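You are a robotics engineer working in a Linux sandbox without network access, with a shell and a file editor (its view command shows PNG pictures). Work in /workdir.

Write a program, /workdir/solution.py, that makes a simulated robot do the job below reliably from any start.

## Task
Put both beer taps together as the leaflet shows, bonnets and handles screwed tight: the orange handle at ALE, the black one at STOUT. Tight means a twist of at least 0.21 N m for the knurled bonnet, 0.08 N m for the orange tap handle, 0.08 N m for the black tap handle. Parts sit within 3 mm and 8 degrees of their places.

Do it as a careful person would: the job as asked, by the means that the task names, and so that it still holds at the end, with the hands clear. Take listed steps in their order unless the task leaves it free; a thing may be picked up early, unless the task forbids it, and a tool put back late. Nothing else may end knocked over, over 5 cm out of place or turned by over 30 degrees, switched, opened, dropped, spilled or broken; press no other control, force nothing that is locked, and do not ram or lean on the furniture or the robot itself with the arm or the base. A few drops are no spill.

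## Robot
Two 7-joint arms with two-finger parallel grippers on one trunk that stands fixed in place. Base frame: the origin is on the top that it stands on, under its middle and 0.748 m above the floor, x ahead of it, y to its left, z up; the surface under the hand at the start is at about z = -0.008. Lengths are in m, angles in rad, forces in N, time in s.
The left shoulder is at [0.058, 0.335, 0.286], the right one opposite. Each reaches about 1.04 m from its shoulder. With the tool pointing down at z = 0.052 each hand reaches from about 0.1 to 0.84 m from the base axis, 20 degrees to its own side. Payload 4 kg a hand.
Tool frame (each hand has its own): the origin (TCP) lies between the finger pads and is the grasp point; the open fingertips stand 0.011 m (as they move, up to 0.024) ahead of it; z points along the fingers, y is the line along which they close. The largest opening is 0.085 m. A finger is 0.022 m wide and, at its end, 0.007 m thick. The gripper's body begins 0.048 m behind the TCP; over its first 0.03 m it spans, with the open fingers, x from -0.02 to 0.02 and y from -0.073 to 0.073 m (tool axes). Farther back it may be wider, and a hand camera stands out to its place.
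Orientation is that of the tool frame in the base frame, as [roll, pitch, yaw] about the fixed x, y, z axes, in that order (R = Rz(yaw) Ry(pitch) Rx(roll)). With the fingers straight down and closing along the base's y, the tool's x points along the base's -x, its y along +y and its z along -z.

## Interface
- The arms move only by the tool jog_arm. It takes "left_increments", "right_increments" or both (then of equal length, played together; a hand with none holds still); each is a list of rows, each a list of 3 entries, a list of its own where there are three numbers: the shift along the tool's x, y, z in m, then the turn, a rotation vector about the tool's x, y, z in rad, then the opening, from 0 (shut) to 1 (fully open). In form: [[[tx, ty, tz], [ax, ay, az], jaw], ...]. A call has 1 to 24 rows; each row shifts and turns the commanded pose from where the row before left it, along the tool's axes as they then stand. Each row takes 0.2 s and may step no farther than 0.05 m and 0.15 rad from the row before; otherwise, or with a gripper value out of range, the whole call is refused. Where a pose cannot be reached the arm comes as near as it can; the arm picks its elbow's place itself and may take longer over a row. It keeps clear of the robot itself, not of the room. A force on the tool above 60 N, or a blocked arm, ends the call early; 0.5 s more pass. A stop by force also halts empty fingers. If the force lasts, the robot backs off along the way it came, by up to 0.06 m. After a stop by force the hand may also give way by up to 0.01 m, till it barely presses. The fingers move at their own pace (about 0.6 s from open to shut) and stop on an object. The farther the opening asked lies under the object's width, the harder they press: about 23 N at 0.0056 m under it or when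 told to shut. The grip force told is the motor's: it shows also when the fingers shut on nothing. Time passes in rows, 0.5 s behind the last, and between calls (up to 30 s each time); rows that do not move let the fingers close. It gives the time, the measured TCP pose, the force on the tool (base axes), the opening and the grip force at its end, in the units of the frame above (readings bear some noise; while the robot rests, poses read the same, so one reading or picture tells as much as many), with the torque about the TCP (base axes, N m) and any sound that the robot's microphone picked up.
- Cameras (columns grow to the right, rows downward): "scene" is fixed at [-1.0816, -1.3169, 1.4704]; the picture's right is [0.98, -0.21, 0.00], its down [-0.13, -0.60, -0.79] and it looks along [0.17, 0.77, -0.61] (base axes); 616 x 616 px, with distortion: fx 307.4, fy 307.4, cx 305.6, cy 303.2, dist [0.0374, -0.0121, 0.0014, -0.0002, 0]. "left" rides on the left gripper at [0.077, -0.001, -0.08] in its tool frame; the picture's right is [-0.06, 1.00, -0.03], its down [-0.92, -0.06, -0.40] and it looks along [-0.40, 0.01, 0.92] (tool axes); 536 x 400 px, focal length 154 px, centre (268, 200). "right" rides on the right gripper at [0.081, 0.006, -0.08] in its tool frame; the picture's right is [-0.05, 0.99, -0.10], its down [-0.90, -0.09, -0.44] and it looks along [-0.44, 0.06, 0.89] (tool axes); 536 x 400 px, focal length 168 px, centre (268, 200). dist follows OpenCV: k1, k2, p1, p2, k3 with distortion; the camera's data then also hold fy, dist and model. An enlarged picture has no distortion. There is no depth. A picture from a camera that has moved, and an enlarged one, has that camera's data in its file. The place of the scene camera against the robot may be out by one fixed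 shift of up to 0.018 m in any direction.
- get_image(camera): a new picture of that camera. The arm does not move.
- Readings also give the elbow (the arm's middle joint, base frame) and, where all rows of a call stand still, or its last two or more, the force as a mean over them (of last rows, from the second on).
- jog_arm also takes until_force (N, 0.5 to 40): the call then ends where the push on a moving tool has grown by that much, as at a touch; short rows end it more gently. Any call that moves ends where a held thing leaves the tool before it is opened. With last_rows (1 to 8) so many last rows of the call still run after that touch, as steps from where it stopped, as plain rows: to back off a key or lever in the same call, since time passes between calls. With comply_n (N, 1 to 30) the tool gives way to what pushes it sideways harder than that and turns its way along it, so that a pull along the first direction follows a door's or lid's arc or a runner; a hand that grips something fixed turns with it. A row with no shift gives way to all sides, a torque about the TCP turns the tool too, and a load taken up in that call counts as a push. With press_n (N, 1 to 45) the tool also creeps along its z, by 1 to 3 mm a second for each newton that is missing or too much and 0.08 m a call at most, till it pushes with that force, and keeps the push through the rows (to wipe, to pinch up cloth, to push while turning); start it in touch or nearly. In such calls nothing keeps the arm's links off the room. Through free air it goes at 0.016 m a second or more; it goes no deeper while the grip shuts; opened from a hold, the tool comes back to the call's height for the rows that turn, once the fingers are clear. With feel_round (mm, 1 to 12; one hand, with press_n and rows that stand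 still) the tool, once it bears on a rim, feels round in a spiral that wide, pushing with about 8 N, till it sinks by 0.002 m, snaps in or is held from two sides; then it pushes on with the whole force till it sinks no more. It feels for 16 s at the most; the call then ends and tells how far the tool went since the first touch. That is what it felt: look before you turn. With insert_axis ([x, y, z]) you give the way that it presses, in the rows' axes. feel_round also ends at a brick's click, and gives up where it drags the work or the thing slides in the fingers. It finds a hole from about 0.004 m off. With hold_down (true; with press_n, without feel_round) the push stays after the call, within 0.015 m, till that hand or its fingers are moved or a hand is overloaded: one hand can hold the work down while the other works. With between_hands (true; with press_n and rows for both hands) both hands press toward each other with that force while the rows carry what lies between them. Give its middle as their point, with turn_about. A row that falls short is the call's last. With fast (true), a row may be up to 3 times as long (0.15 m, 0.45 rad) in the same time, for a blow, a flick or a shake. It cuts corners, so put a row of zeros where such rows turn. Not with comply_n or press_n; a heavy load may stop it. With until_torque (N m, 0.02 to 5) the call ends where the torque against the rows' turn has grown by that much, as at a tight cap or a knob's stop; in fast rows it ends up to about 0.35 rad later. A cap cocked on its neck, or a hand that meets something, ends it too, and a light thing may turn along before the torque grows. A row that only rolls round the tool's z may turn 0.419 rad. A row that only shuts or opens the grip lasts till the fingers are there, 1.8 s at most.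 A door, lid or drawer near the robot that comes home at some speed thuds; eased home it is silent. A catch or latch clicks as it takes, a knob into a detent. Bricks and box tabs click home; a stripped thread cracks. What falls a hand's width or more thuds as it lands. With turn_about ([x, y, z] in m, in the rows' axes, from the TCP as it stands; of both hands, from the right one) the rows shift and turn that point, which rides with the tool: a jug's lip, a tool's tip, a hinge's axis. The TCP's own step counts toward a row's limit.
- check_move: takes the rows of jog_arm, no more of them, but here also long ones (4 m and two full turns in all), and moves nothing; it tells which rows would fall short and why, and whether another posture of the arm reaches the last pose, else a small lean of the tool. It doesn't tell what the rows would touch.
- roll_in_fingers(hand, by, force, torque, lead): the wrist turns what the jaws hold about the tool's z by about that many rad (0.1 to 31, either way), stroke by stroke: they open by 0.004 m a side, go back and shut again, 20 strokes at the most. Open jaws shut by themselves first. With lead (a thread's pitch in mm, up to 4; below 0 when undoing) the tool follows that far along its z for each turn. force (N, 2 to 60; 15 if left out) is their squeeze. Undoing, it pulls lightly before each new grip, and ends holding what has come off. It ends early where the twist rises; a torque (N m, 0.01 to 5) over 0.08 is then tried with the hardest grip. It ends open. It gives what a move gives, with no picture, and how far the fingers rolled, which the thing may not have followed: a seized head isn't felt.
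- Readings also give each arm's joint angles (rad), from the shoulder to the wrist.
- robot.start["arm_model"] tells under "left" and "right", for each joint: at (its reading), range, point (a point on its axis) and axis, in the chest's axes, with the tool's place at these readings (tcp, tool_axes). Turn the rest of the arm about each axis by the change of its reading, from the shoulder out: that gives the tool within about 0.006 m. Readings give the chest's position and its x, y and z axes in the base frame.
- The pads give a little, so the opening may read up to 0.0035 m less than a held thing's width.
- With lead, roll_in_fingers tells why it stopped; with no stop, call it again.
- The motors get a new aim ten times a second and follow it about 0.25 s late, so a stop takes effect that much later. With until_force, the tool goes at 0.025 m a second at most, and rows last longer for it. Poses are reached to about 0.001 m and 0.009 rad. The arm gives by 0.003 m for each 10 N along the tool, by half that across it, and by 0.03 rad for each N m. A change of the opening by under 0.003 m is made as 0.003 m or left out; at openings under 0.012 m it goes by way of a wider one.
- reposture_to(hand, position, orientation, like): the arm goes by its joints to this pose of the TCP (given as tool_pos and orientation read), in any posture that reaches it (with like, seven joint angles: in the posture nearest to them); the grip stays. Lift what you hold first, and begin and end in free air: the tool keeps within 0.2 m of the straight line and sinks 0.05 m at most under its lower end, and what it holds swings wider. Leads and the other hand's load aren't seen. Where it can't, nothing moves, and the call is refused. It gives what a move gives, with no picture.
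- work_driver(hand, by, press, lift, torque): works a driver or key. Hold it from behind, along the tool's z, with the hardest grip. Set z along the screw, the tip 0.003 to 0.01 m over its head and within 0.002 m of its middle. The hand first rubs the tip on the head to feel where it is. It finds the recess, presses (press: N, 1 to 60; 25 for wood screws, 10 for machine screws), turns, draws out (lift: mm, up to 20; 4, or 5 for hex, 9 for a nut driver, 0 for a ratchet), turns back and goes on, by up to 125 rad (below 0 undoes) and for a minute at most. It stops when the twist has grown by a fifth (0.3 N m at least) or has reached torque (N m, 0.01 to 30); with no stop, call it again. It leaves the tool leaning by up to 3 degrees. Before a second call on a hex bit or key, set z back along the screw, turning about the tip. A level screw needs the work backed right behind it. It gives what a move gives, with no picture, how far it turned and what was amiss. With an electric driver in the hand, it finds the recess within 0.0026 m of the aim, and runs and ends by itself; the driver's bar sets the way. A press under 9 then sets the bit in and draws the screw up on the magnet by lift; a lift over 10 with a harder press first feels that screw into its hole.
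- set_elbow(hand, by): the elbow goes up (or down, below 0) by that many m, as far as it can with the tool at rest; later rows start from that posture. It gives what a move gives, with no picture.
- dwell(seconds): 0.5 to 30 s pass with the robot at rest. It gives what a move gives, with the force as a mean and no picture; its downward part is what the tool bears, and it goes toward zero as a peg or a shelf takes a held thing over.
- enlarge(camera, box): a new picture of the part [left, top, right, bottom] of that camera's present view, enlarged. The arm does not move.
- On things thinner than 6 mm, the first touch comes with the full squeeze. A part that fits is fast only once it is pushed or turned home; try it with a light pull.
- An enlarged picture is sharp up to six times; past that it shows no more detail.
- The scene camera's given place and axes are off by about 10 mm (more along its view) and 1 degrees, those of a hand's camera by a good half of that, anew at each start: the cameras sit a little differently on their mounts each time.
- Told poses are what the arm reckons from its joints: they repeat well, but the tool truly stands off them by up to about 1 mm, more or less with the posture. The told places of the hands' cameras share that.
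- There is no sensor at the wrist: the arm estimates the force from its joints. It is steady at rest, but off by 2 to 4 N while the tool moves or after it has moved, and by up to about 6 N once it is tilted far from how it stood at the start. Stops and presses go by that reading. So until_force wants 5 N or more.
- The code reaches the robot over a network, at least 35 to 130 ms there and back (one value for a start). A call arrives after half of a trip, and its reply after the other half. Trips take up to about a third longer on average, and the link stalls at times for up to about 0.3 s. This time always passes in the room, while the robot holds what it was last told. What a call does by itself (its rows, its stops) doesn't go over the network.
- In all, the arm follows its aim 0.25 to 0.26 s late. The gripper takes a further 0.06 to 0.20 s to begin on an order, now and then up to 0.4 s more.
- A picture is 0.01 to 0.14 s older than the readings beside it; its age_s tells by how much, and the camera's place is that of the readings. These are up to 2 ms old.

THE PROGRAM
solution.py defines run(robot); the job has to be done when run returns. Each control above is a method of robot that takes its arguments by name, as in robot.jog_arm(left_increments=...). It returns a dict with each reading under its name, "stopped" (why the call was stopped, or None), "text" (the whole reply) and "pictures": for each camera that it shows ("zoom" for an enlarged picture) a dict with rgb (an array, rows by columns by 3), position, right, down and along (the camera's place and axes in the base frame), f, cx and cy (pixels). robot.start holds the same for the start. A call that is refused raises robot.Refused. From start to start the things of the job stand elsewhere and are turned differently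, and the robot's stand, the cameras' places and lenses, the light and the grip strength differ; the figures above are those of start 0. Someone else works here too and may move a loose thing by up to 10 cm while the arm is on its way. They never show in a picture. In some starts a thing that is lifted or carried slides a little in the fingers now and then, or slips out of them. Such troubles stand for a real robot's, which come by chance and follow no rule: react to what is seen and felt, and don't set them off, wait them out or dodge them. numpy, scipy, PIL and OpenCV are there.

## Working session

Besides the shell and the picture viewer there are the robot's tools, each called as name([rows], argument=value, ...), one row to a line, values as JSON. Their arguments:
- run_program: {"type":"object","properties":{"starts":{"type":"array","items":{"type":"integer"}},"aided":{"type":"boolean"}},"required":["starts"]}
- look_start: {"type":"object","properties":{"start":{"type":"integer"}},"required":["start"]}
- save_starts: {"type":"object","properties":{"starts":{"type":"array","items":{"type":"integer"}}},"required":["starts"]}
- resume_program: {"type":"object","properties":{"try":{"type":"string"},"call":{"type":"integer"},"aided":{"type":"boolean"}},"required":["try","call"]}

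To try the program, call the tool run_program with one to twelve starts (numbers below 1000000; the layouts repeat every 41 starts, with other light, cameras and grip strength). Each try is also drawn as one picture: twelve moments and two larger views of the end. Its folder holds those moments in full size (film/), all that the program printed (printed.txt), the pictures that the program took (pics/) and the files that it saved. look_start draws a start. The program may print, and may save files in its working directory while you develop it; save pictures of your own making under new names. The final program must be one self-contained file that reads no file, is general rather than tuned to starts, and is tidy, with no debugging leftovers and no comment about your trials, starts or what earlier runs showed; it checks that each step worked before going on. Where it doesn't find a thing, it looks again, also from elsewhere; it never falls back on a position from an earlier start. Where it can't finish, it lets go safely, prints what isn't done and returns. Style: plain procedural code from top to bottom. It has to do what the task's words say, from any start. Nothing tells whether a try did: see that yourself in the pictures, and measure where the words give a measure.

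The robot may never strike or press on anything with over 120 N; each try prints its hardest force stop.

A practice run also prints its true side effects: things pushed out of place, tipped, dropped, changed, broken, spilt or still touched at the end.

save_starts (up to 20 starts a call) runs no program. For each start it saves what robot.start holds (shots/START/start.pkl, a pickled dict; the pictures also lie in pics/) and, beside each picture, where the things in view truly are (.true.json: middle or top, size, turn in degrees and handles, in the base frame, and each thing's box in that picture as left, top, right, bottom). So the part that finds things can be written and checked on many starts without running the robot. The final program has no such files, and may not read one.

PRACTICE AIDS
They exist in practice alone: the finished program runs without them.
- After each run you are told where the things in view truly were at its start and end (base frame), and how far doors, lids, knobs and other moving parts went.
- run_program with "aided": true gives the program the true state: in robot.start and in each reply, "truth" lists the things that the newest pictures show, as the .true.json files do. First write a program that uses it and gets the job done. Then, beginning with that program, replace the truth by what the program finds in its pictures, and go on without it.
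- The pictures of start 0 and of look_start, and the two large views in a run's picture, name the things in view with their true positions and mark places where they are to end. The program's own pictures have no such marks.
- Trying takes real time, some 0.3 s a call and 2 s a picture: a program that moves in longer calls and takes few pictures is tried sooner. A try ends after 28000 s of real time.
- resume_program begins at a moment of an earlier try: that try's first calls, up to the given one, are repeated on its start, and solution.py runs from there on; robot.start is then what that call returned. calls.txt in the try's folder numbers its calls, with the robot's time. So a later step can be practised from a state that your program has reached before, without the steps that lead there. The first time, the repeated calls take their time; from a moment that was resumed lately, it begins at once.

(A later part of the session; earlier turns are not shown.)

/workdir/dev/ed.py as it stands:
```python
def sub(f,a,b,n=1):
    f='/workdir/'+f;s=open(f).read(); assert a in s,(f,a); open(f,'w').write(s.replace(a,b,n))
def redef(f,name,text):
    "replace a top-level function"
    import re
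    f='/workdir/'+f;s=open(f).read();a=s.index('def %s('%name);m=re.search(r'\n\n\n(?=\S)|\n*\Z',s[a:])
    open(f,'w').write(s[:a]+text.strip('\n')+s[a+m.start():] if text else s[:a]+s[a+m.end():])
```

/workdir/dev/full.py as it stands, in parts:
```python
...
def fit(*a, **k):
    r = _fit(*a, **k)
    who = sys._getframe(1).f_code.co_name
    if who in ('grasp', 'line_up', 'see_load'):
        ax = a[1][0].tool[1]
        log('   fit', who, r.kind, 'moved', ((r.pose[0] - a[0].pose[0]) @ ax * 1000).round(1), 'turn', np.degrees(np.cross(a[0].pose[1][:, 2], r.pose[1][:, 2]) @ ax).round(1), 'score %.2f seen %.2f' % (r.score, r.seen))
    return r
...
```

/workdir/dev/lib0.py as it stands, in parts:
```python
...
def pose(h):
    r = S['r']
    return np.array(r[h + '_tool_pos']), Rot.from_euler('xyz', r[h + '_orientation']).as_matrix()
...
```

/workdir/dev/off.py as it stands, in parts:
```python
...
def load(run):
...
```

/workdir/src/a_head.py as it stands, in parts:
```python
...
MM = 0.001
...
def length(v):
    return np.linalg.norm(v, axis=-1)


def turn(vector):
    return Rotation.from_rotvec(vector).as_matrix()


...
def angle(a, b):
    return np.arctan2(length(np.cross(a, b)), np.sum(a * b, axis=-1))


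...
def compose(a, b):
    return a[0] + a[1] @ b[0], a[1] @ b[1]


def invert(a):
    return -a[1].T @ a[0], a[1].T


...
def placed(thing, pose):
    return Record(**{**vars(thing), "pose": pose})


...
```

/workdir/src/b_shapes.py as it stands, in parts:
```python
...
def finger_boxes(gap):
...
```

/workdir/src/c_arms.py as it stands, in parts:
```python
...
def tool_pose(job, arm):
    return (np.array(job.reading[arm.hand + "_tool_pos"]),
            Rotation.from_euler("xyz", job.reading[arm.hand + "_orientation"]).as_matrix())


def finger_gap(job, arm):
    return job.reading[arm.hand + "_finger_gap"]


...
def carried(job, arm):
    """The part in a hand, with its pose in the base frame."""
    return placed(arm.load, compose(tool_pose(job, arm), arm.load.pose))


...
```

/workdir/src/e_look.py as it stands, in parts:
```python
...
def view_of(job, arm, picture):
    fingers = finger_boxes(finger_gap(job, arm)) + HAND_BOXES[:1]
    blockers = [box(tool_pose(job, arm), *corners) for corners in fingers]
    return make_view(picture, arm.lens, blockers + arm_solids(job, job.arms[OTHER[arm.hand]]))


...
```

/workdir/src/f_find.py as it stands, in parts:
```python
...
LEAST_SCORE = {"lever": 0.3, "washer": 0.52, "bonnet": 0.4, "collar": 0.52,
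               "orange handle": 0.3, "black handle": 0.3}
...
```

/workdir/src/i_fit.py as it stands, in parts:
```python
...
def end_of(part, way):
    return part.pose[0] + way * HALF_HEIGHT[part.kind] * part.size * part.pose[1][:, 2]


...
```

```bash
cd /workdir && cat dev/spy.py dev/full.py dev/_max.py dev/sum.sh dev/log.sh dev/state.py dev/ed.py dev/off.py; ls dev
```

```text
# ================= development harness
import pickle, time, traceback, sys
np.set_printoptions(precision=4, suppress=True, linewidth=200)
SPY = Record(calls=0, file=None, truth={}, views=[], job=None, t0=time.process_time(), clock=0)
def log(*a):
    if SPY.file is None: SPY.file = open('log.txt', 'w')
    SPY.file.write('[%d %.0f cpu%.0f] ' % (SPY.calls, SPY.clock, time.process_time() - SPY.t0) + ' '.join(str(x) for x in a) + '\n'); SPY.file.flush()
class Spy:
    def __init__(s, robot): s.r = robot; s.start = robot.start; s.Refused = robot.Refused
    def __getattr__(s, name):
        def call(**kw):
            SPY.calls += 1
            short = {k: (len(v) if 'increments' in k else np.round(v, 3).tolist() if isinstance(v, (list, float)) else v) for k, v in kw.items()}
            try: r = getattr(s.r, name)(**kw)
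            except s.Refused as e:
                log('  REFUSED', name, short, e); raise
            SPY.clock = r.get('clock', SPY.clock)
            if 'truth' in r: SPY.last_truth = r['truth']
            if name == 'check_move':
                if 'fall short' in r['text']: log('  check', r['text'][:260].replace('\n', ' '))
            elif name not in ('enlarge', 'get_image'):
                h = kw.get('hand') or ('left' if 'left_increments' in kw else 'right')
                extra = [l for l in r['text'].split('\n') if l and not l.startswith(('left', 'right', 'chest', 'clock'))]
                log('  .', name, short, 'p', r[h + '_tool_pos'], 'F', r[h + '_wrist_force'], 'M', r[h + '_moment'], 'gap', r[h + '_finger_gap'], r[h + '_gripper_force'], '|', ' '.join(extra)[:400])
            return r
        return call
_make_view = make_view
def make_view(picture, lens, blockers):
    v = _make_view(picture, lens, blockers); v.call = SPY.calls
    SPY.views.append(dict(call=SPY.calls, f=v.f, centre=v.centre, tool=v.tool, lens=lens, blockers=blockers, truth=getattr(SPY, 'last_truth', None)))
    return v
def checkpoint(job, name=''):
    def strip(x, memo):
        if id(x) in memo: return memo[id(x)]
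        if isinstance(x, Record):
            y = memo[id(x)] = Record()
            for k, v in vars(x).items():
                if k not in ('robot', 'image', 'rgb', 'first_views'): setattr(y, k, strip(v, memo))
            return y
        if isinstance(x, (list, tuple)): return type(x)(strip(v, memo) for v in x)
        if isinstance(x, dict): return {k: strip(v, memo) for k, v in x.items() if k != 'pictures'}
        return x
    pickle.dump(strip(job, {}), open('state%d.pkl' % SPY.calls, 'wb')); log('CHECKPOINT', SPY.calls, name)
def show(t):
    a = t.pose[1]
    return '%s p %s z %s yaw %.1f size %.3f score %.2f seen %.1f' % (t.kind, (t.pose[0] * 1000).round(1), a[:, 2].round(3), np.degrees(np.arctan2(a[1, 0], a[0, 0])), t.size * 1000, getattr(t, 'score', 0), getattr(t, 'seen', 0))
def truths(*names):
    return [(t['name'], t['centre'], t.get('yaw'), t.get('tilt')) for t in getattr(SPY, 'last_truth', []) if any(n in t['name'] for n in names)]
_run = run
def run(robot):
    robot = Spy(robot)
    try:
        if 'STATE' in globals():
            import base64
            job = pickle.loads(base64.b64decode(STATE)); job.robot = robot; SPY.calls = STATE_CALL
        else:
            job = new_job(robot); SPY.views.clear()
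        SPY.job = job
        test(job)
    except Exception:
        log(traceback.format_exc()); print(traceback.format_exc())
    pickle.dump(SPY.views, open('views.pkl', 'wb'))
    if SPY.job: checkpoint(SPY.job, 'end')
def brief(x):
    if isinstance(x, Record):
        if hasattr(x, 'arms'): return ''
        if hasattr(x, 'hand'): return x.hand
        if hasattr(x, 'parts'): return x.name
        if hasattr(x, 'kind'): return '<' + show(x) + '>'
        if hasattr(x, 'way'): return '<grip p %s z %s gap %.0f cost %.2f>' % ((x.pose[0] * 1000).round(0), x.pose[1][:, 2].round(2), x.gap * 1000, getattr(x, 'cost', 0))
        if hasattr(x, 'grip'): return '%s %s %s' % (x.arm.hand, brief(x.part), brief(x.grip))
        return ''
    if isinstance(x, list): return '[%d]' % len(x)
    return str(x).replace('\n', '')
def traced(name, after=None, args=True):
    f = globals()[name]
    def g(*a, **k):
        r = f(*a, **k)
        log('>', name, ' '.join(brief(x) for x in a) if args else '', '->', brief(r), after(r, *a) if after else '')
        return r
    globals()[name] = g
_fit = fit
def fit(*a, **k):
    r = _fit(*a, **k)
    who = sys._getframe(1).f_code.co_name
    if who in ('grasp', 'line_up', 'see_load'):
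        ax = a[1][0].tool[1]
        log('   fit', who, r.kind, 'moved', ((r.pose[0] - a[0].pose[0]) @ ax * 1000).round(1), 'turn', np.degrees(np.cross(a[0].pose[1][:, 2], r.pose[1][:, 2]) @ ax).round(1), 'score %.2f seen %.2f' % (r.score, r.seen))
    return r
def the_map(job): return ''.join('\n      ' + show(t) for t in job.things)
traced('plan_pick', args=False); traced('inspect'); traced('grasp', args=False); traced('pick', args=False); traced('hand_over'); traced('lay_down'); traced('tidy_up'); traced('set_aside')
traced('put_on'); traced('find_slot', lambda r, job, arm, tap: '%.1f' % (1000 * rise(tap, carried(job, arm))))
traced('line_up', lambda r, job, arm, tap, aside: arm.load and (brief(arm.load), 'rise %.1f' % (1000 * rise(tap, carried(job, arm)))))
traced('see_on_tap', lambda r, job, arm, tap, kind: r and 'rise %.1f off %s' % (1000 * rise(tap, r), ((r.pose[0] - tap.pose[0])[:2] * 1000).round(1)))
traced('tighten', lambda *a: _borne()); traced('roll_part', lambda r, job, *a: job.reading.get('fingers rolled')); traced('calibrate_camera', lambda r, *a: r and r.misfit, args=False); traced('find_parts', lambda r, job, st: the_map(job))
_travel = travel
def travel(job, arm, goal, onward=()):
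    r = _travel(job, arm, goal, onward)
    if not r: log('> NO TRAVEL', sys._getframe(1).f_code.co_name, arm.hand, arm.aim[0], goal[0], goal[1][:, 2])
    return r
_jog = jog
BORNE = []
def jog(job, arm, poses, **k):
    m, f = job.reading[arm.hand + '_moment'][2], job.reading[arm.hand + '_gripper_force']
    r = _jog(job, arm, poses, **k)
    if sys._getframe(1).f_code.co_name == 'roll' and arm.gap and f > 5: BORNE.append(round(m - job.reading[arm.hand + '_moment'][2], 2)); SPY.grip = f
    if r and 'as was asked' not in r: log('> STOP', sys._getframe(1).f_code.co_name, sys._getframe(2).f_code.co_name, r)
    return r
def _borne(*a):
    o = '%s grip %.0f' % (BORNE, getattr(SPY, 'grip', 0)); BORNE.clear(); return o
_install = install
def install(job, tap, kind):
    if kind in tap.parts: return True
    checkpoint(job, 'INSTALL %s %s' % (tap.name, kind))
    return _install(job, tap, kind)
_fetch = fetch
def fetch(job, tap, kind, attempt):
    if attempt > globals().get('MAX_ATTEMPT', 9): raise RuntimeError('too many attempts')
    return _fetch(job, tap, kind, attempt)
def test(job):
    if job.taps or learn_bench(job): assemble(job)
    stand_clear(job); report(job)
MAX_ATTEMPT = 3
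# sum.sh RUN : anomalies of all starts of a run
for d in /workdir/runs/$1*; do b=$(basename $d); echo "== $b $(tail -1 $d/log.txt)"
sh /workdir/dev/log.sh $b 0 99999 ${2:-170} | grep -E "INSTALL|False|NO TRAVEL|STOP|Error|REFUSED|tighten|see_on_tap.*None|plan_pick -> None|lay_down|set_aside|sound|heard|thud|crack|line_up.*[12]\.\]? .*->" | grep -v "pick -> False" | awk '/INSTALL/{h=$5" "$6; next} /tighten.*True/{sub(/.*True/,""); gsub(/0\./,"."); gsub(/, /," "); t=t $0; next} {if (h) print "  #" h; h=""; print} END{print t}'
done
# log.sh run [from-call] [to-call] [width]
d=$(ls -d /workdir/runs/$1* | head -1)
awk -v a=${2:-0} -v b=${3:-99999} '{if (substr($0,1,1)=="[") n=substr($1,2)+0; if (n>=a && n<=b) print}' $d/log.txt | sed -E "s/(left|right) joints allow[^]]*\]//g; s/_increments//g; s/the force on the tool changed by as much as was asked.*/TOUCH/; s/ cpu[0-9]*\]/]/; s/; the commanded pose is now the measured one//; s/ yaw [-0-9.]* size [0-9.]*//g; s/jog_arm //; s/'//g; s/  +/ /g" | cut -c1-${4:-330}
import sys,base64
# state.py run call -> dev/_state.py
import glob
d=glob.glob(f'/workdir/runs/{sys.argv[1]}_*')[0]
open('/workdir/dev/_state.py','w').write('\nSTATE=%r\nSTATE_CALL=%s\n'%(base64.b64encode(open(f'{d}/state{sys.argv[2]}.pkl','rb').read()).decode(),sys.argv[2]))
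def sub(f,a,b,n=1):
    f='/workdir/'+f;s=open(f).read(); assert a in s,(f,a); open(f,'w').write(s.replace(a,b,n))
def redef(f,name,text):
    "replace a top-level function"
    import re
    f='/workdir/'+f;s=open(f).read();a=s.index('def %s('%name);m=re.search(r'\n\n\n(?=\S)|\n*\Z',s[a:])
    open(f,'w').write(s[:a]+text.strip('\n')+s[a+m.start():] if text else s[:a]+s[a+m.end():])
import glob,pickle,time,sys,os,json
for f in sorted(glob.glob('/workdir/src/*.py')): exec(compile(open(f).read(),f,'exec'))
np.set_printoptions(precision=4,suppress=True,linewidth=170)
def load(run):
    d=pickle.load(open(f'{run}/data.pkl','rb'))
    files=[f for f in sorted(glob.glob(f'{run}/pics/*.png')) if '/000_' not in f]
    assert len(files)==len(d['pics'])
    lens={};views=[]
    for f,c in zip(files,d['pics']):
        c['rgb']=cv2.imread(f)[...,::-1].copy();h=c['hand']
        if h not in lens:
            t=compose(invert((c['p'],c['R'])),(c['position'],np.column_stack([c[k] for k in('right','down','along')])))
            lens[h]=Record(told=t,pose=t)
        v=make_view(c,lens[h],[]);v.tag=c['tag'];v.hand=h;views.append(v)
    return d,lens,views
def draw(view,things,half=None,out=260,solids=[],dots=True):
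    P=[]
    for t in things:
        e=edges_near(view,t,0.001,solids)
        if e: P.append(np.c_[e.pixels,pull(e,0.25*MM)[1]])
    if not P: return None
    P=np.vstack(P);c=(P[:,:2].min(0)+P[:,:2].max(0))/2
    half=half or np.ptp(P[:,:2],axis=0).max()*0.65+6
    k=out/2/half
    im=cv2.warpAffine(view.rgb[...,::-1],np.array([[k,0,out/2-k*c[0]],[0,k,out/2-k*c[1]]]),(out,out),flags=cv2.INTER_CUBIC)
    im=(255*(im/255.)**0.7).astype(np.uint8)
    if dots:
      for u,v,w in P:
        x,y=int(round(out/2+k*(u-c[0]))),int(round(out/2+k*(v-c[1])))
        if 0<=x<out-1 and 0<=y<out-1: im[y:y+2,x:x+2]=(255,255,0) if w>0.25 else (255,0,255)
    return im
def mosaic(ims,cols,name='v.png'):
    ims=[i for i in ims if i is not None]
    while len(ims)%cols: ims.append(0*ims[0])
    cv2.imwrite('/workdir/'+name,np.vstack([np.hstack(ims[i:i+cols]) for i in range(0,len(ims),cols)]))
def calib_all(d,lens,views):
    L,a=d['label'];out={}
    for h in HANDS:
        V=[v for v in views if v.hand==h and v.tag=='calib']
        t=Record(kind='label',pose=(L,turn(Z*a)),size=MM)
        for it in range(2):
            S=[]
            for v in V:
                u=fit(t,[v],0.012 if it==0 else 0.003,[.01,.01,.01,0,0,.1,0])
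                u=fit(u,[v],0.002,[.01,.01,.01,0.02,0.02,.1,0]);S.append((v,u))
            t=calibrate(lens[h],S)
        out[h]=t
    return out
def plane(v,o,ex,ey,x0,x1,y0,y1,res,grid=5):
    "picture of the plane o+x*ex+y*ey (mm), y up"
    xs=np.arange(x0,x1,res);ys=np.arange(y1,y0,-res)
    P=o+(xs[None,:,None]*ex+ys[:,None,None]*ey)*MM
    im=cv2.remap(v.rgb[...,::-1],project(v,P).astype(np.float32),None,cv2.INTER_CUBIC)
    im=(255*(im/255.)**0.6).astype(np.uint8)
    if grid:
      for x in range(int(np.ceil(x0/grid))*grid,int(x1),grid):
        for y in range(int(np.ceil(y0/grid))*grid,int(y1),grid):
            p=(int(round((x-x0)/res)),int(round((y1-y)/res)))
            cv2.circle(im,p,1,(255,255,0),-1)
            if x-grid<x0 and y%(2*grid)==0: cv2.putText(im,str(y),p,0,.35,(255,255,0))
            if y-grid<y0 and x%(2*grid)==0: cv2.putText(im,str(x),p,0,.35,(255,255,0))
    return im
def rundir(n):
    n=str(n)
    return glob.glob(f'/workdir/runs/{n}' if '_' in n else f'/workdir/runs/{int(n):03d}_*')[0]
class Views:
    def __init__(s,n):
        s.d=rundir(n);s.V=pickle.load(open(s.d+'/views.pkl','rb'))
        s.files=sorted([f for f in glob.glob(s.d+'/pics/*.png') if '/000_' not in f],key=lambda f:int(os.path.basename(f).split('_')[0]))[-len(s.V):]
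        s.calls=[v['call'] for v in s.V]
    def __len__(s): return len(s.V)
    def __getitem__(s,i):
        d=s.V[i];rgb=cv2.imread(s.files[i])[...,::-1].copy();eye=compose(d['tool'],d['lens'].told)
        v=make_view(dict(rgb=rgb,f=d['f'],cx=d['centre'][0]+.5,cy=d['centre'][1]+.5,position=eye[0],right=eye[1][:,0],down=eye[1][:,1],along=eye[1][:,2]),d['lens'],d['blockers'])
        v.call=d['call'];v.truth=d.get('truth');return v
    def at(s,c): return s[s.calls.index(c)]
def state(n,c=None):
    fs=glob.glob(rundir(n)+'/state*.pkl')
    f=max(fs,key=lambda f:int(f.split('state')[-1][:-4])) if c is None else rundir(n)+f'/state{c}.pkl'
    return pickle.load(open(f,'rb'))
def show(t):
    a = t.pose[1]
    return '%s p %s z %s yaw %.1f size %.3f score %.2f seen %.1f' % (t.kind, (t.pose[0] * 1000).round(1), a[:, 2].round(3), np.degrees(np.arctan2(a[1, 0], a[0, 0])), t.size * 1000, getattr(t, 'score', 0), getattr(t, 'seen', 0))
def truth(s):
    T={}
    for f in glob.glob(f'/workdir/shots/{s}/pics/*.true.json'):
        j=json.load(open(f));j=j if isinstance(j,list) else j.get('things',j)
        for t in j: T[(t['name'],tuple(t['centre']))]=t
    return list(T.values())
RUNS=[os.path.basename(d) for d in sorted(glob.glob('/workdir/runs/02[23]_*'),key=lambda d:int(d.split('start')[-1]))]
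def dataset(run):
    V=Views(run);job=state(run)
    T={}
    for v in V.V:
        for t in v['truth'] or []: T[t['name'],tuple(t['centre'])]=t
    return V,job,list(T.values())
def recal(V,job):
    out=[]
    for k,arm in enumerate(job.arms.values()):
        lens=[d['lens'] for d in V.V if np.allclose(d['lens'].told[0],arm.lens.told[0])][0]
        mine=[d['call'] for d in V.V if d['lens'] is lens and job.stations[0][-1]<d['call']<job.stations[1+3*k][0]]
        views=[V.at(c) for c in mine];lens.pose=lens.told;seen=job.labels[0]
        for reach in (0.014, 0.014, 0.004):
            rough = [fit(seen, [view], reach, [0.01, 0.01, 0.01, 0, 0, 0.1, 0]) for view in views]
            S = [(view, fit(guess, [view], 0.002, [0.01, 0.01, 0.01, 0.02, 0.02, 0.1, 0])) for view, guess in zip(views, rough)]
            S = [(view, found) for view, found in S if found.score > 0.72]
            seen = calibrate(lens, S)
        seen.n=len(S);out.append(seen)
    return out
def crop(v,p,r,out=160,text=''):
    c=project(v,np.array(p));h=r*v.f/length(eye_of(v)[0]-p);k=out/2/h
    if not in_picture(v,c): return None
    im=cv2.warpAffine(v.rgb[...,::-1],np.array([[k,0,out/2-k*c[0]],[0,k,out/2-k*c[1]]]),(out,out),flags=cv2.INTER_CUBIC)
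    im=(255*(im/255.)**0.7).astype(np.uint8);im[out//2-1:out//2+1,out//2-1:out//2+1]=(255,0,255)
    cv2.putText(im,text or str(v.call),(3,12),0,.45,(0,255,255));return im
_left.py
_max.py
_state.py
build.sh
c1.py
c2.py
c3.py
e1.py
e2.py
e3.py
e4.py
e5.py
e6.py
e7.py
e8.py
e9.py
ed.py
full.py
g.py
lab.py
lib0.py
loads.pkl
log.sh
map_101.pkl
map_102.pkl
map_104.pkl
map_111.pkl
map_112.pkl
map_114.pkl
map_118.pkl
map_119.pkl
map_121.pkl
map_82.pkl
map_83.pkl
map_85.pkl
map_86.pkl
map_90.pkl
mos.py
off.py
par.sh
pics.py
q.py
q2.py
qfind.py
qload.py
qplan.py
qprep.py
spy.py
state.py
sum.sh
t1.py
t2.py
t3.py
t4.py
t5.py
tune.py
util.py
x0.py
```

```bash
cd /workdir/dev && cat qload.py qfind.py qplan.py qprep.py par.sh pics.py; ls ../runs | tail -40
```

```text
from off import *
import re
def nums(s): return np.array([float(x) for x in s.replace(',',' ').split()])
def cases(run):
    "(view, prior part in base frame, first?) for each see_load"
    V=Views(run);job=state(run);last=None;out=[];prev=None
    for l in open(V.d+'/log.txt'):
        m=re.search(r'plan_pick  -> \w+ <(.*?) p \[(.*?)\] z \[(.*?)\] yaw (\S+)',l)
        if m:
            z=unit(nums(m.group(3)));a=np.radians(float(m.group(4)));x=np.array([np.cos(a),np.sin(a),0]);x=unit(x-z*(x@z))
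            part=Record(kind=m.group(1),size=job.size,pose=(nums(m.group(2))*MM,np.column_stack([x,np.cross(z,x),z])));fresh=True
        m=re.match(r'\[(\d+) .*fit grasp .* moved \[(.*?)\]',l)
        if m: ax=V.V[V.calls.index(int(m.group(1)))]['tool'][1];moved=ax@nums(m.group(2))*MM
        m=re.search(r' p \[(.*?)\] F',l)
        if m: p=nums(m.group(1))
        if 'grasp  -> True' in l:
            if fresh:
                load=as_load(placed(part,shifted(part.pose,moved)),(p,ax));pl,axes=load.pose
                load.pose=pl*[1,0,1],swing(axes[:,2],unit(axes[:,2]*[1,0,1]))@axes
            else:
                at,w,d,_=np.array(HOLDS[part.kind][0])*job.size;load=placed(part,((fingertip(w)-d+at)*Z,DOWN))
            fresh=False;n=0
        m=re.match(r'\[(\d+) .*fit see_load',l)
        if m and m.group(1)!=last:
            last=m.group(1);v=V.at(int(last));n+=1
            if n<3: out.append((v,placed(load,compose(v.tool,load.pose)),n))
    return out
if __name__=='__main__':
    C=[(r[4:].replace('start',''),)+c for r in ['024_start0']+['027_start%d'%s for s in (1,2,8,29,30,39)] for c in cases(r)]
    for c in C: del c[1].image
    pickle.dump(C,open('loads.pkl','wb'));print(len(C))
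from off import *
for r in RUNS[int(sys.argv[1])::2]:
    V,job,T=dataset(r)
    job.size=size=job.things[0].size;job.table=tz=job.things[0].pose[0][2]-PLATE*size
    job.stand,job.leaflet=job.things
    job.fixed=ROBOT_BODY+solids_of(job.stand)+solids_of(job.leaflet);job.things=[]
    t0=time.time()
    find_parts(job,[[V.at(c) for c in cs] for cs in job.stations[1:]],list(HANDLES)+['lever','washer','bonnet','collar']*2)
    o=[];t1=time.time()
    for p in job.things:
        if p.kind=='board': continue
        t,calls=min(job.close,key=lambda c:length(p.pose[0]-c[0]['centre']))
        f=fit_part(p,[V.at(c) for c in calls],scenery(job,p))
        o.append('%s%s %.2f>%.2f e%.1f t%.0f'%(p.kind[:2],'' if p.kind.split()[0] in t['name'] else '!!!',p.score,f.score,1000*length(f.pose[0]-t['centre']),np.degrees(angle(f.pose[1][:,2],Z))-t['tilt']))
        p.pose=f.pose
    print(r[9:],len(job.things),round(t1-t0),'|'.join(o).replace('0.','.'))
    pickle.dump(job,open('/workdir/dev/map_%s.pkl'%r[9:],'wb'))
from qprep import *
for r in RUNS[int(sys.argv[1])::2]:
    job=prep(r[9:])
    o=[]
    for step,tap in product(STEPS,job.taps):
        kind=tap.handle if step=='handle' else step;t0=time.time()
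        for p in loose_parts(job,[kind]):
            place, axes = p.pose;upright = np.sign(axes[2, 2]) * Z
            p.pose = place, swing(axes[:, 2], upright) @ axes if angle(axes[:, 2], upright) < 0.04 else axes
        plan=plan_pick(job,loose_parts(job,[kind]),tap)
        if not plan: o.append(kind+' NONE %.0fs'%(time.time()-t0));continue
        o.append('%s %s %.1f %.0f %.0fs'%(kind[:2],plan.arm.hand[0],plan.grip.cost,np.degrees(angle(plan.grip.pose[1][:,2],-Z)),time.time()-t0) if plan.grip.cost>0.9 else plan.arm.hand[0])
        for a in job.arms.values(): a.parked=(a is not plan.arm)!=plan.passed_on
        plan.part.pose=shifted(tap.pose,HOME[kind]*job.size*Z);tap.parts[kind]=plan.part
    print(r[9:],' | '.join(o))
from off import *
def prep(r):
    job=pickle.load(open('map_%s.pkl'%r,'rb'))
    job.failed_grips=[];label=job.stand
    job.keep_out=[slab(job.table),wall_behind(label,job.leaflet)]+solids_of(placed(job.leaflet, compose(job.leaflet.pose, (0.012 * (Z - X), BASE[1]))))
    job.taps=[Record(name='',handle=h,parts={},kind='neck',size=job.size,pose=compose(label.pose,(n*job.size,BASE[1]))) for h,n in zip(HANDLES,NECKS)]
    return job
def upto(job,kind):
    for step in STEPS[:STEPS.index(kind)]:
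        for tap,p in zip(job.taps,loose_parts(job,[step])):
            p.pose=shifted(tap.pose,HOME[step]*job.size*Z);tap.parts[step]=p
if __name__=='__main__':
  for r,kind,xy in (('83','bonnet',(0.224,-0.194)),('112','collar',(0.259,0.007))):
    job=prep(r);upto(job,kind)
    run=[x for x in RUNS if x.endswith('start'+r)][0]
    print([(t['name'],t['centre']) for t in dataset(run)[2] if kind in t['name']],job.table,show(job.stand))
    part=min(loose_parts(job,[kind]),key=lambda p:length(p.pose[0][:2]-xy));part.pose=part.pose[0],np.eye(3)
    solids=scenery(job,part)+job.keep_out
    G=grips(part,-Z);places,axes=stacked([g.pose for g in G])
    for h in HANDS:
        sp=slack(h,places,axes);out=[]
        for k in np.flatnonzero(sp>0.0):
            g=G[k];out.append((clearance(h,solids,places[k:k+1],axes[k:k+1],g.gap)[0],k))
        out.sort(reverse=True);print(h,len(G),len(out))
        for c,k in out[:8]:
            g=G[k];who=np.argmin([clearance(h,[s],places[k:k+1],axes[k:k+1],g.gap)[0] for s in solids])
            print('  %.1f slack %.2f cost %.1f'%(c*1000,sp[k],g.cost),axes[k][:,2].round(2),axes[k][:,0].round(2),who,solids[who][0].round(3),[heading_over(job,job.arms[h],t,as_load(part,g.pose)) is not None for t in job.taps])
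# par.sh script args: run halves 0 and 1 in parallel
cd /workdir/dev; export OMP_NUM_THREADS=1 OPENBLAS_NUM_THREADS=1; s=$1; shift
python3 $s 0 "$@" > /tmp/o0 2>&1 & python3 $s 1 "$@" > /tmp/o1 2>&1; wait; cat /tmp/o0 /tmp/o1
# pics.py run cols scale [calls... | a-b]
from off import *
V=Views(sys.argv[1]);cols,sc=int(sys.argv[2]),float(sys.argv[3]);C=[]
for a in sys.argv[4:] or ['0-99999']:
    lo,hi=(a.split('-')*2)[:2];C+=[c for c in V.calls if int(lo)<=c<=int(hi)]
ims=[]
for c in C:
    im=cv2.imread(V.files[V.calls.index(c)])[::-1,::-1]
    im=cv2.resize((255*(im/255.)**0.7).astype(np.uint8),(int(536*sc),int(400*sc)),interpolation=cv2.INTER_AREA)
    cv2.putText(im,str(c),(3,12),0,0.45,(0,255,255),1);ims.append(im)
mosaic(ims,cols)
012_start0
013_start0
014_start0
015_start0
016_start0
017_start0
018_start0
019_start0
020_start42
020_start49
020_start71
020_start80
021_start42
021_start49
021_start71
021_start80
022_start101
022_start102
022_start104
022_start82
022_start83
022_start85
022_start86
022_start90
023_start111
023_start112
023_start114
023_start118
023_start119
023_start121
024_start0
024_start2
025_start0
026_start0
027_start1
027_start2
027_start29
027_start30
027_start39
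027_start8
```

```bash
cd /workdir/dev && cat > /tmp/e.py <<'EOF'
import sys; sys.path.insert(0,'/workdir/dev')
from ed import *
redef('src/h_grip.py','see_load','''
def fit_load(part, view):
    """A held part fitted in its hand's view. It is taken to have slid or tipped only if that is plain."""
    place, axes = view.tool
    pad = place + 0.018 * axes[:, 2]
    freedom = [0.001, 0.001, 0.0006, 0.01, 0.05, 0.05, 0.004]
    first = fit(part, [view], 0.002, freedom, axes=axes)
    if first.score > 0.52:
        return first
    fits = []
    for tilt, (aside, out) in product((0, 0.15, -0.15), ((0, 0), (0, 3), (0, 7), (3, 0), (-3, 0), (7, 0), (-7, 0))):
        swung, slid = turn(tilt * axes[:, 1]), axes @ [aside, 0, out] * MM
        guess = placed(part, (pad + swung @ (part.pose[0] - pad) + slid, swung @ part.pose[1]))
        fits.append(fit(guess, [view], 0.002, freedom, axes=axes))
    return max(fits, key=lambda found: found.score - 12 * length(found.pose[0] - part.pose[0])
               - 0.4 * angle(found.pose[1][:, 2], part.pose[1][:, 2]))


def see_load(job, arm, view):
    """Measures how a part sits in the fingers. False if it doesn't show there."""
    found = fit_load(carried(job, arm), view)
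    if found.score < 0.8 * LEAST_SCORE[found.kind]:
        return False
    arm.load.pose = compose(invert(tool_pose(job, arm)), found.pose)
    return True
''')
sub('src/e_look.py','finger_boxes(finger_gap(job, arm))','finger_boxes(finger_gap(job, arm) - 1.6 * MM)')
EOF
python3 /tmp/e.py; cat > q.py <<'EOF'
from off import *
C=pickle.load(open('loads.pkl','rb'))
out={}
for r,v,p,n in C[int(sys.argv[1])::2]:
    v.image=cv2.GaussianBlur(np.sqrt(v.rgb.astype(np.float32) + 8), (0, 0), 0.7)
    b=list(v.blockers)
    for k in range(10):
        m,a,h,ro=b[k];b[k]=(m-a[:,1]*0.0008*(1 if k%2==0 else -1),a,h,ro)
    v.blockers=b
    t0=time.time();f=fit_load(p,v);ax=v.tool[1]
    d=(f.pose[0]-p.pose[0])@ax*1000;t=np.degrees(np.cross(p.pose[1][:,2],f.pose[1][:,2])@ax)[1]
    s='%.2f'%f.score
    if length(d)>1.6 or abs(t)>3 or f.score<.45: s+='(%s/%d %s %.0f %.1fs)'%(r,v.call,d.round(1),t,time.time()-t0)
    out.setdefault(p.kind,[]).append(s)
for k in out: print(k,' '.join(out[k]))
EOF
sh par.sh q.py
```

```text
lever 0.71 0.75 0.78 0.73 0.71 0.76 0.63 0.71 0.71 0.66 0.70 0.72 0.68 0.50
washer 0.73 0.70 0.61 0.71 0.75 0.64 0.66 0.69 0.70 0.67 0.69 0.68
bonnet 0.71 0.75 0.70 0.71 0.71 0.64 0.64 0.69 0.65 0.67 0.65 0.63
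collar 0.78 0.79 0.72 0.80 0.71 0.74 0.74 0.72 0.74 0.77 0.78 0.73
orange handle 0.50 0.56 0.64 0.64 0.64 0.59 0.64 0.59 0.61(29/735 [-1.4  0.2  1.1] 0 0.0s) 0.51 0.59(30/446 [ 1.3 -0.7 -0.8] 0 0.0s) 0.53(39/490 [-2.6 -0.6  0.3] 2 0.8s) 0.58
black handle 0.52 0.57 0.60 0.58 0.51 0.65 0.54 0.55
lever 0.65 0.59 0.68 0.64 0.70 0.72 0.61 0.70 0.64 0.57 0.62 0.70 0.67 0.57
washer 0.69 0.70 0.69 0.70 0.74 0.73 0.66 0.63 0.72 0.64 0.77 0.68
bonnet 0.57 0.67 0.64 0.73 0.64 0.57 0.60 0.64 0.60 0.65 0.68 0.64
collar 0.78 0.68 0.71 0.78 0.74 0.63 0.78 0.68 0.72 0.73 0.73 0.79
orange handle 0.51 0.67 0.63 0.62 0.52 0.54 0.61
black handle 0.58 0.51 0.56 0.64 0.62 0.62 0.60 0.52 0.57 0.52 0.67 0.56 0.54
```

```bash
cd /workdir/dev && cat > q2.py <<'EOF'
from off import *
C=pickle.load(open('loads.pkl','rb'))
out={};rng=np.random.default_rng(int(sys.argv[1]))
for r,v,p,n in C[int(sys.argv[1])::2]:
    v.image=cv2.GaussianBlur(np.sqrt(v.rgb.astype(np.float32) + 8), (0, 0), 0.7)
    b=list(v.blockers)
    for k in range(10):
        m,a,h,ro=b[k];b[k]=(m-a[:,1]*0.0008*(1 if k%2==0 else -1),a,h,ro)
    v.blockers=b
    t=fit_load(p,v);ax=v.tool[1];pad=v.tool[0]+.018*ax[:,2]
    for _ in range(2):
        sl=np.array([rng.uniform(-4,4),0,-rng.uniform(0,6)]);ti=rng.uniform(-.15,.15);sw=turn(ti*ax[:,1])
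        g=placed(t,(pad+sw@(t.pose[0]-pad)+ax@sl*MM,sw@t.pose[1]))
        f=fit_load(g,v)
        d=(end_of(f,-1)-end_of(t,-1))@ax*1000;a=np.degrees(angle(t.pose[1][:,2],f.pose[1][:,2]))
        s='%.1f'%length(d)
        if length(d)>1.8 or a>4: s+='(%s/%d sl %s ti %.0f: %s %.0f %.2f/%.2f)'%(r,v.call,sl.round(0),np.degrees(ti),d.round(1),a,f.score,t.score)
        out.setdefault(p.kind,[]).append(s)
for k in out: print(k,' '.join(out[k]))
EOF
sh par.sh q2.py | sed 's/  */ /g'
```

```text
lever 1.3 5.5(0/142 sl [-4. 0. -5.] ti 7: [ 2.1 0.1 -5.1] 3 0.61/0.71) 1.0 2.0(0/177 sl [ 3. 0. -5.] ti -9: [ 0.8 0.1 -1.8] 1 0.74/0.75) 1.8 3.2(1/109 sl [-3. 0. -4.] ti 7: [ 1.5 -0. -2.9] 1 0.76/0.78) 0.9 2.9(1/139 sl [-1. 0. -4.] ti 9: [ 1.3 0.1 -2.6] 1 0.72/0.73) 2.5(2/108 sl [ 2. 0. -3.] ti -4: [ 1. 0. -2.2] 1 0.70/0.71) 1.6 1.9(2/140 sl [ 4. 0. -2.] ti 1: [ 1. 0.1 -1.7] 0 0.74/0.76) 1.3 3.2(8/113 sl [ 4. 0. -4.] ti -3: [ 1.3 0. -2.9] 2 0.61/0.63) 2.8(8/113 sl [-2. 0. -4.] ti -5: [-1.2 0. 2.5] 1 0.63/0.63) 1.0 2.4(8/190 sl [-3. 0. -3.] ti 4: [ 0.9 -0.1 -2.3] 2 0.66/0.71) 1.2 0.5 2.2(29/143 sl [ 3. 0. -3.] ti 7: [ 1.1 0.2 -1.9] 0 0.66/0.66) 2.3(29/143 sl [ 2. 0. -5.] ti -6: [ 1.1 0.2 -2. ] 0 0.66/0.66) 2.0(30/114 sl [ 3. 0. -3.] ti 6: [ 1. 0.1 -1.7] 0 0.70/0.70) 1.5 0.3 2.1(30/147 sl [-3. 0. -3.] ti -1: [ 1. 0.1 -1.8] 1 0.70/0.72) 1.3 1.1 3.8(39/154 sl [ 3. 0. -4.] ti -0: [ 2. -0. -3.3] 1 0.47/0.50) 6.9(39/154 sl [-2. 0. -0.] ti -8: [-6.6 0.7 -1.9] 7 0.46/0.50)
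washer 0.4 1.5 0.8 2.2(0/238 sl [-3. 0. -4.] ti 3: [-1.3 -0.1 1.8] 1 0.70/0.70) 2.5(1/174 sl [ 4. 0. -3.] ti 4: [ 1.7 -0.3 -1.8] 1 0.62/0.61) 2.7(1/174 sl [-0. 0. -3.] ti 5: [ 1.8 -0.3 -2. ] 1 0.62/0.61) 0.8 1.1 1.1 1.9(2/172 sl [ 3. 0. -2.] ti 6: [ 1.2 0.1 -1.5] 1 0.74/0.75) 1.4 1.2 0.6 2.1(29/175 sl [ 1. 0. -3.] ti -6: [ 1.4 0.1 -1.7] 1 0.65/0.66) 1.5 2.8(29/206 sl [-0. 0. -3.] ti 5: [ 1.8 0.2 -2.1] 1 0.68/0.69) 0.1 3.5(30/178 sl [ 3. 0. -4.] ti 6: [ 2.3 0.1 -2.6] 2 0.66/0.70) 2.2(30/212 sl [ 3. 0. -3.] ti -8: [ 1.5 -0.1 -1.6] 1 0.67/0.67) 2.3(30/212 sl [ 2. 0. -3.] ti 6: [ 1.6 -0.1 -1.6] 1 0.67/0.67) 1.0 1.5 2.4(39/214 sl [-2. 0. -4.] ti 2: [ 1.4 0.1 -2. ] 1 0.66/0.68) 0.5
bonnet 1.2 3.9(0/274 sl [ 4. 0. -4.] ti 3: [ 2.8 0.2 -2.7] 2 0.58/0.71) 1.2 1.6 1.7 1.7 0.6 1.5 0.1 1.1 1.4 0.5 2.6(29/236 sl [-3. 0. -3.] ti -5: [ 1.8 0. -1.8] 1 0.59/0.64) 2.5(29/236 sl [ 2. 0. -3.] ti 8: [ 1.8 -0. -1.8] 1 0.59/0.64) 0.8 1.0 1.0 0.2 1.5 1.7 1.1 1.2 2.8(39/369 sl [ 3. 0. -5.] ti -2: [ 1.8 -0.1 -2.2] 1 0.59/0.63) 0.7
collar 1.2 0.1 1.0 1.2 1.6 2.1(1/392 sl [ 0. 0. -3.] ti 7: [ 1.5 -0.1 -1.5] 4 0.56/0.72) 1.7 2.0(1/461 sl [-4. 0. -4.] ti -8: [-1.3 0. 1.5] 0 0.80/0.80) 2.1(2/381 sl [ 3. 0. -3.] ti -3: [ 1.5 0. -1.6] 0 0.69/0.71) 2.1(2/381 sl [ 4. 0. -2.] ti -5: [ 1.5 -0. -1.5] 0 0.69/0.71) 5.1(2/411 sl [ 3. 0. -5.] ti 3: [ 3.7 0.1 -3.5] 2 0.64/0.74) 5.9(2/411 sl [ 4. 0. -6.] ti 4: [ 4.2 0.1 -4.1] 3 0.64/0.74) 1.4 1.3 4.8(29/680 sl [ 2. 0. -5.] ti 5: [ 3.3 0.3 -3.4] 3 0.61/0.72) 1.5 1.0 0.7 1.3 1.4 2.5(39/424 sl [ 3. 0. -5.] ti 3: [ 1.5 -0. -2. ] 0 0.77/0.78) 4.0(39/424 sl [ 3. 0. -5.] ti -6: [ 2.1 -0.1 -3.4] 1 0.62/0.78) 0.5 0.5
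orange handle 0.9 0.8 0.3 1.5 2.1(1/493 sl [ 2. 0. -3.] ti 7: [ 1.7 -0. -1.3] 0 0.63/0.64) 3.7(1/493 sl [-3. 0. -5.] ti -7: [ 2.9 -0. -2.2] 0 0.57/0.64) 2.3(1/511 sl [-1. 0. -3.] ti 8: [ 0.6 -0.1 -2.2] 1 0.62/0.64) 1.3 2.5(2/446 sl [ 3. 0. -1.] ti -6: [ 2. 0. -1.5] 1 0.58/0.64) 1.0 1.1 1.0 5.5(29/541 sl [ 4. 0. -5.] ti -0: [ 4.4 0.1 -3.4] 1 0.56/0.64) 0.8 1.0 0.8 1.8(29/735 sl [ 2. 0. -5.] ti -6: [ 0.8 0.2 -1.6] 0 0.60/0.61) 1.2 0.7 0.8 3.2(30/446 sl [ 2. 0. -3.] ti -5: [ 1.2 -0. -3. ] 1 0.54/0.59) 1.1 0.3 0.8 3.3(39/515 sl [-3. 0. -4.] ti 8: [ 1.1 -0.1 -3.1] 1 0.54/0.58) 2.2(39/515 sl [ 2. 0. -6.] ti 1: [ 0.9 -0.1 -2. ] 0 0.57/0.58)
black handle 0.9 0.8 0.9 0.9 0.2 0.5 1.9(29/789 sl [ 3. 0. -3.] ti 8: [ 1.7 0.1 -0.8] 2 0.56/0.58) 2.4(29/789 sl [ 4. 0. -3.] ti 4: [ 2.1 0.2 -1.1] 2 0.54/0.58) 0.4 0.3 0.7 2.3(30/573 sl [-3. 0. -4.] ti 3: [-0.9 -0.2 2.1] 0 0.64/0.65) 2.6(39/573 sl [ 4. 0. -5.] ti 5: [ 0.9 -0.1 -2.4] 1 0.49/0.54) 1.4 1.8(39/599 sl [ 0. 0. -1.] ti 5: [-0.6 -0. 1.8] 0 0.59/0.55) 3.3(39/599 sl [-3. 0. -3.] ti 1: [-0.9 -0.1 3.2] 1 0.59/0.55)
lever 0.8 2.4(0/145 sl [ 4. 0. -2.] ti -1: [ 1.3 0.4 -1.9] 1 0.65/0.65) 2.4(0/180 sl [ 3. 0. -2.] ti 1: [ 1.4 0.2 -1.9] 0 0.56/0.59) 3.0(0/180 sl [-4. 0. -5.] ti 1: [-1.9 0.1 2.3] 0 0.61/0.59) 2.5(1/112 sl [-2. 0. -4.] ti 5: [-1.2 0.1 2.2] 1 0.69/0.68) 0.6 2.3(1/142 sl [ 3. 0. -3.] ti 2: [ 1.2 -0.1 -1.9] 1 0.61/0.64) 2.9(1/142 sl [-4. 0. -4.] ti 7: [-1.3 0.1 2.6] 2 0.59/0.64) 4.3(2/111 sl [ 4. 0. -5.] ti 5: [ 2.1 0.1 -3.7] 1 0.62/0.70) 2.5(2/111 sl [ 2. 0. -4.] ti 7: [ 1.2 0. -2.2] 1 0.67/0.70) 0.3 0.8 1.7 5.0(8/116 sl [-1. 0. -5.] ti 2: [ 2.7 -0.2 -4.3] 4 0.55/0.61) 4.7(8/193 sl [ 3. 0. -4.] ti 2: [ 2.1 -0.1 -4.2] 1 0.54/0.70) 1.7 1.8 2.7(29/114 sl [ 2. 0. -3.] ti 2: [ 1.3 0. -2.4] 1 0.62/0.64) 2.6(29/146 sl [-4. 0. -1.] ti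 3: [-1.4 -0.1 2.2] 1 0.61/0.57) 0.5 0.6 1.5 2.4(30/150 sl [ 1. 0. -4.] ti -6: [-0.1 0.2 -2.4] 3 0.59/0.70) 1.9(30/150 sl [-4. 0. -0.] ti 8: [-1. 0.1 1.7] 1 0.71/0.70) 2.4(39/118 sl [-2. 0. -5.] ti -4: [-1. -0. 2.1] 1 0.67/0.67) 3.1(39/118 sl [ 3. 0. -3.] ti -3: [ 0.7 -0. -3.1] 3 0.54/0.67) 4.2(39/151 sl [-3. 0. -3.] ti -2: [-4.1 0.9 -0.2] 4 0.50/0.57) 0.1
washer 1.7 0.3 1.0 2.0(0/241 sl [-2. 0. -3.] ti 8: [ 1.2 0.1 -1.7] 1 0.69/0.70) 4.2(1/177 sl [ 3. 0. -5.] ti 3: [ 2.7 -0.4 -3.1] 2 0.63/0.69) 1.7 0.1 1.1 0.8 2.0(2/175 sl [ 2. 0. -3.] ti -6: [ 1.2 0.1 -1.6] 1 0.73/0.74) 0.9 0.8 1.7 1.3 0.3 2.1(29/209 sl [ 0. 0. -3.] ti 8: [ 1.3 0.1 -1.6] 1 0.63/0.63) 1.7 0.5 0.1 1.5 0.3 4.0(39/182 sl [ 3. 0. -6.] ti 3: [ 2.4 0.1 -3.2] 2 0.72/0.77) 1.3 1.4
bonnet 1.4 0.7 0.3 2.0(0/334 sl [ 2. 0. -4.] ti 7: [ 1.1 0.1 -1.6] 0 0.66/0.67) 0.6 0.8 1.8(1/307 sl [-3. 0. -4.] ti -2: [ 1.2 -0.2 -1.4] 0 0.73/0.73) 0.7 1.2 1.8(2/254 sl [ 3. 0. -2.] ti 8: [ 1.2 0.1 -1.3] 1 0.62/0.64) 2.3(2/324 sl [ 1. 0. -4.] ti 0: [ 1.5 0.2 -1.8] 0 0.53/0.57) 1.5 3.3(29/240 sl [ 4. 0. -5.] ti 3: [ 2.2 0.2 -2.4] 1 0.53/0.60) 1.7 1.0 0.8 2.1(30/245 sl [ 4. 0. -3.] ti 6: [ 1.5 -0.1 -1.4] 1 0.58/0.60) 1.0 0.8 2.6(30/304 sl [ 4. 0. -4.] ti 1: [ 1.8 0.1 -1.9] 1 0.62/0.65) 0.7 0.2 1.1 2.4(39/366 sl [ 4. 0. -5.] ti 8: [ 1.7 -0.1 -1.6] 1 0.58/0.64)
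collar 1.9(0/455 sl [-4. 0. -3.] ti -1: [-1.2 -0. 1.4] 0 0.77/0.78) 1.8(0/455 sl [-4. 0. -4.] ti 6: [-1.1 -0. 1.4] 0 0.77/0.78) 0.9 2.2(0/488 sl [ 0. 0. -3.] ti 4: [ 1.5 0.1 -1.6] 4 0.52/0.68) 4.5(1/395 sl [ 3. 0. -4.] ti 5: [ 3.2 -0.5 -3.2] 3 0.58/0.71) 0.1 0.4 1.0 0.7 0.3 1.7 1.3 0.3 1.4 0.7 1.3 1.8(30/364 sl [-3. 0. -0.] ti -5: [-1.2 -0.1 1.3] 0 0.72/0.72) 1.0 0.2 1.8(30/396 sl [-4. 0. -0.] ti -7: [-1.3 -0.1 1.3] 0 0.72/0.73) 0.5 0.7 2.1(39/450 sl [-0. 0. -4.] ti -2: [ 1.2 -0. -1.7] 0 0.78/0.79) 1.6
orange handle 0.5 0.4 0.3 2.6(1/497 sl [-1. 0. -4.] ti -1: [ 0.9 -0. -2.4] 1 0.53/0.67) 2.4(2/450 sl [ 2. 0. -3.] ti -5: [ 1.7 0.2 -1.6] 0 0.59/0.63) 2.5(2/450 sl [ 3. 0. -0.] ti -3: [ 1.7 0.2 -1.8] 1 0.56/0.63) 0.4 4.5(29/719 sl [ 4. 0. -5.] ti -3: [ 3.3 0.2 -3.1] 1 0.52/0.62) 0.6 0.2 1.6 1.6 2.5(39/506 sl [ 1. 0. -2.] ti 4: [ 0.9 -0.1 -2.3] 0 0.50/0.61) 1.4
black handle 0.8 2.8(0/589 sl [ 3. 0. -5.] ti -0: [ 1. 0.2 -2.6] 2 0.52/0.58) 0.2 1.3 0.7 1.4 1.4 2.4(1/590 sl [-1. 0. -2.] ti 1: [ 0.7 -0.1 -2.3] 0 0.53/0.64) 0.3 1.1 2.2(2/542 sl [-1. 0. -5.] ti -8: [-0.6 -0.1 2.1] 1 0.63/0.62) 0.8 0.5 0.7 0.9 1.3 4.3(29/806 sl [ 3. 0. -4.] ti -7: [ 1.8 0.3 -3.9] 0 0.48/0.57) 3.9(29/806 sl [-3. 0. -3.] ti -7: [-1.2 0.2 3.7] 1 0.55/0.57) 0.2 0.6 2.0(30/564 sl [-2. 0. -1.] ti -0: [ 0.5 -0.1 -1.9] 0 0.55/0.67) 3.3(30/564 sl [ 0. 0. -3.] ti 1: [ 1.1 -0. -3.2] 0 0.56/0.67) 0.3 0.9 1.3 1.4
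```

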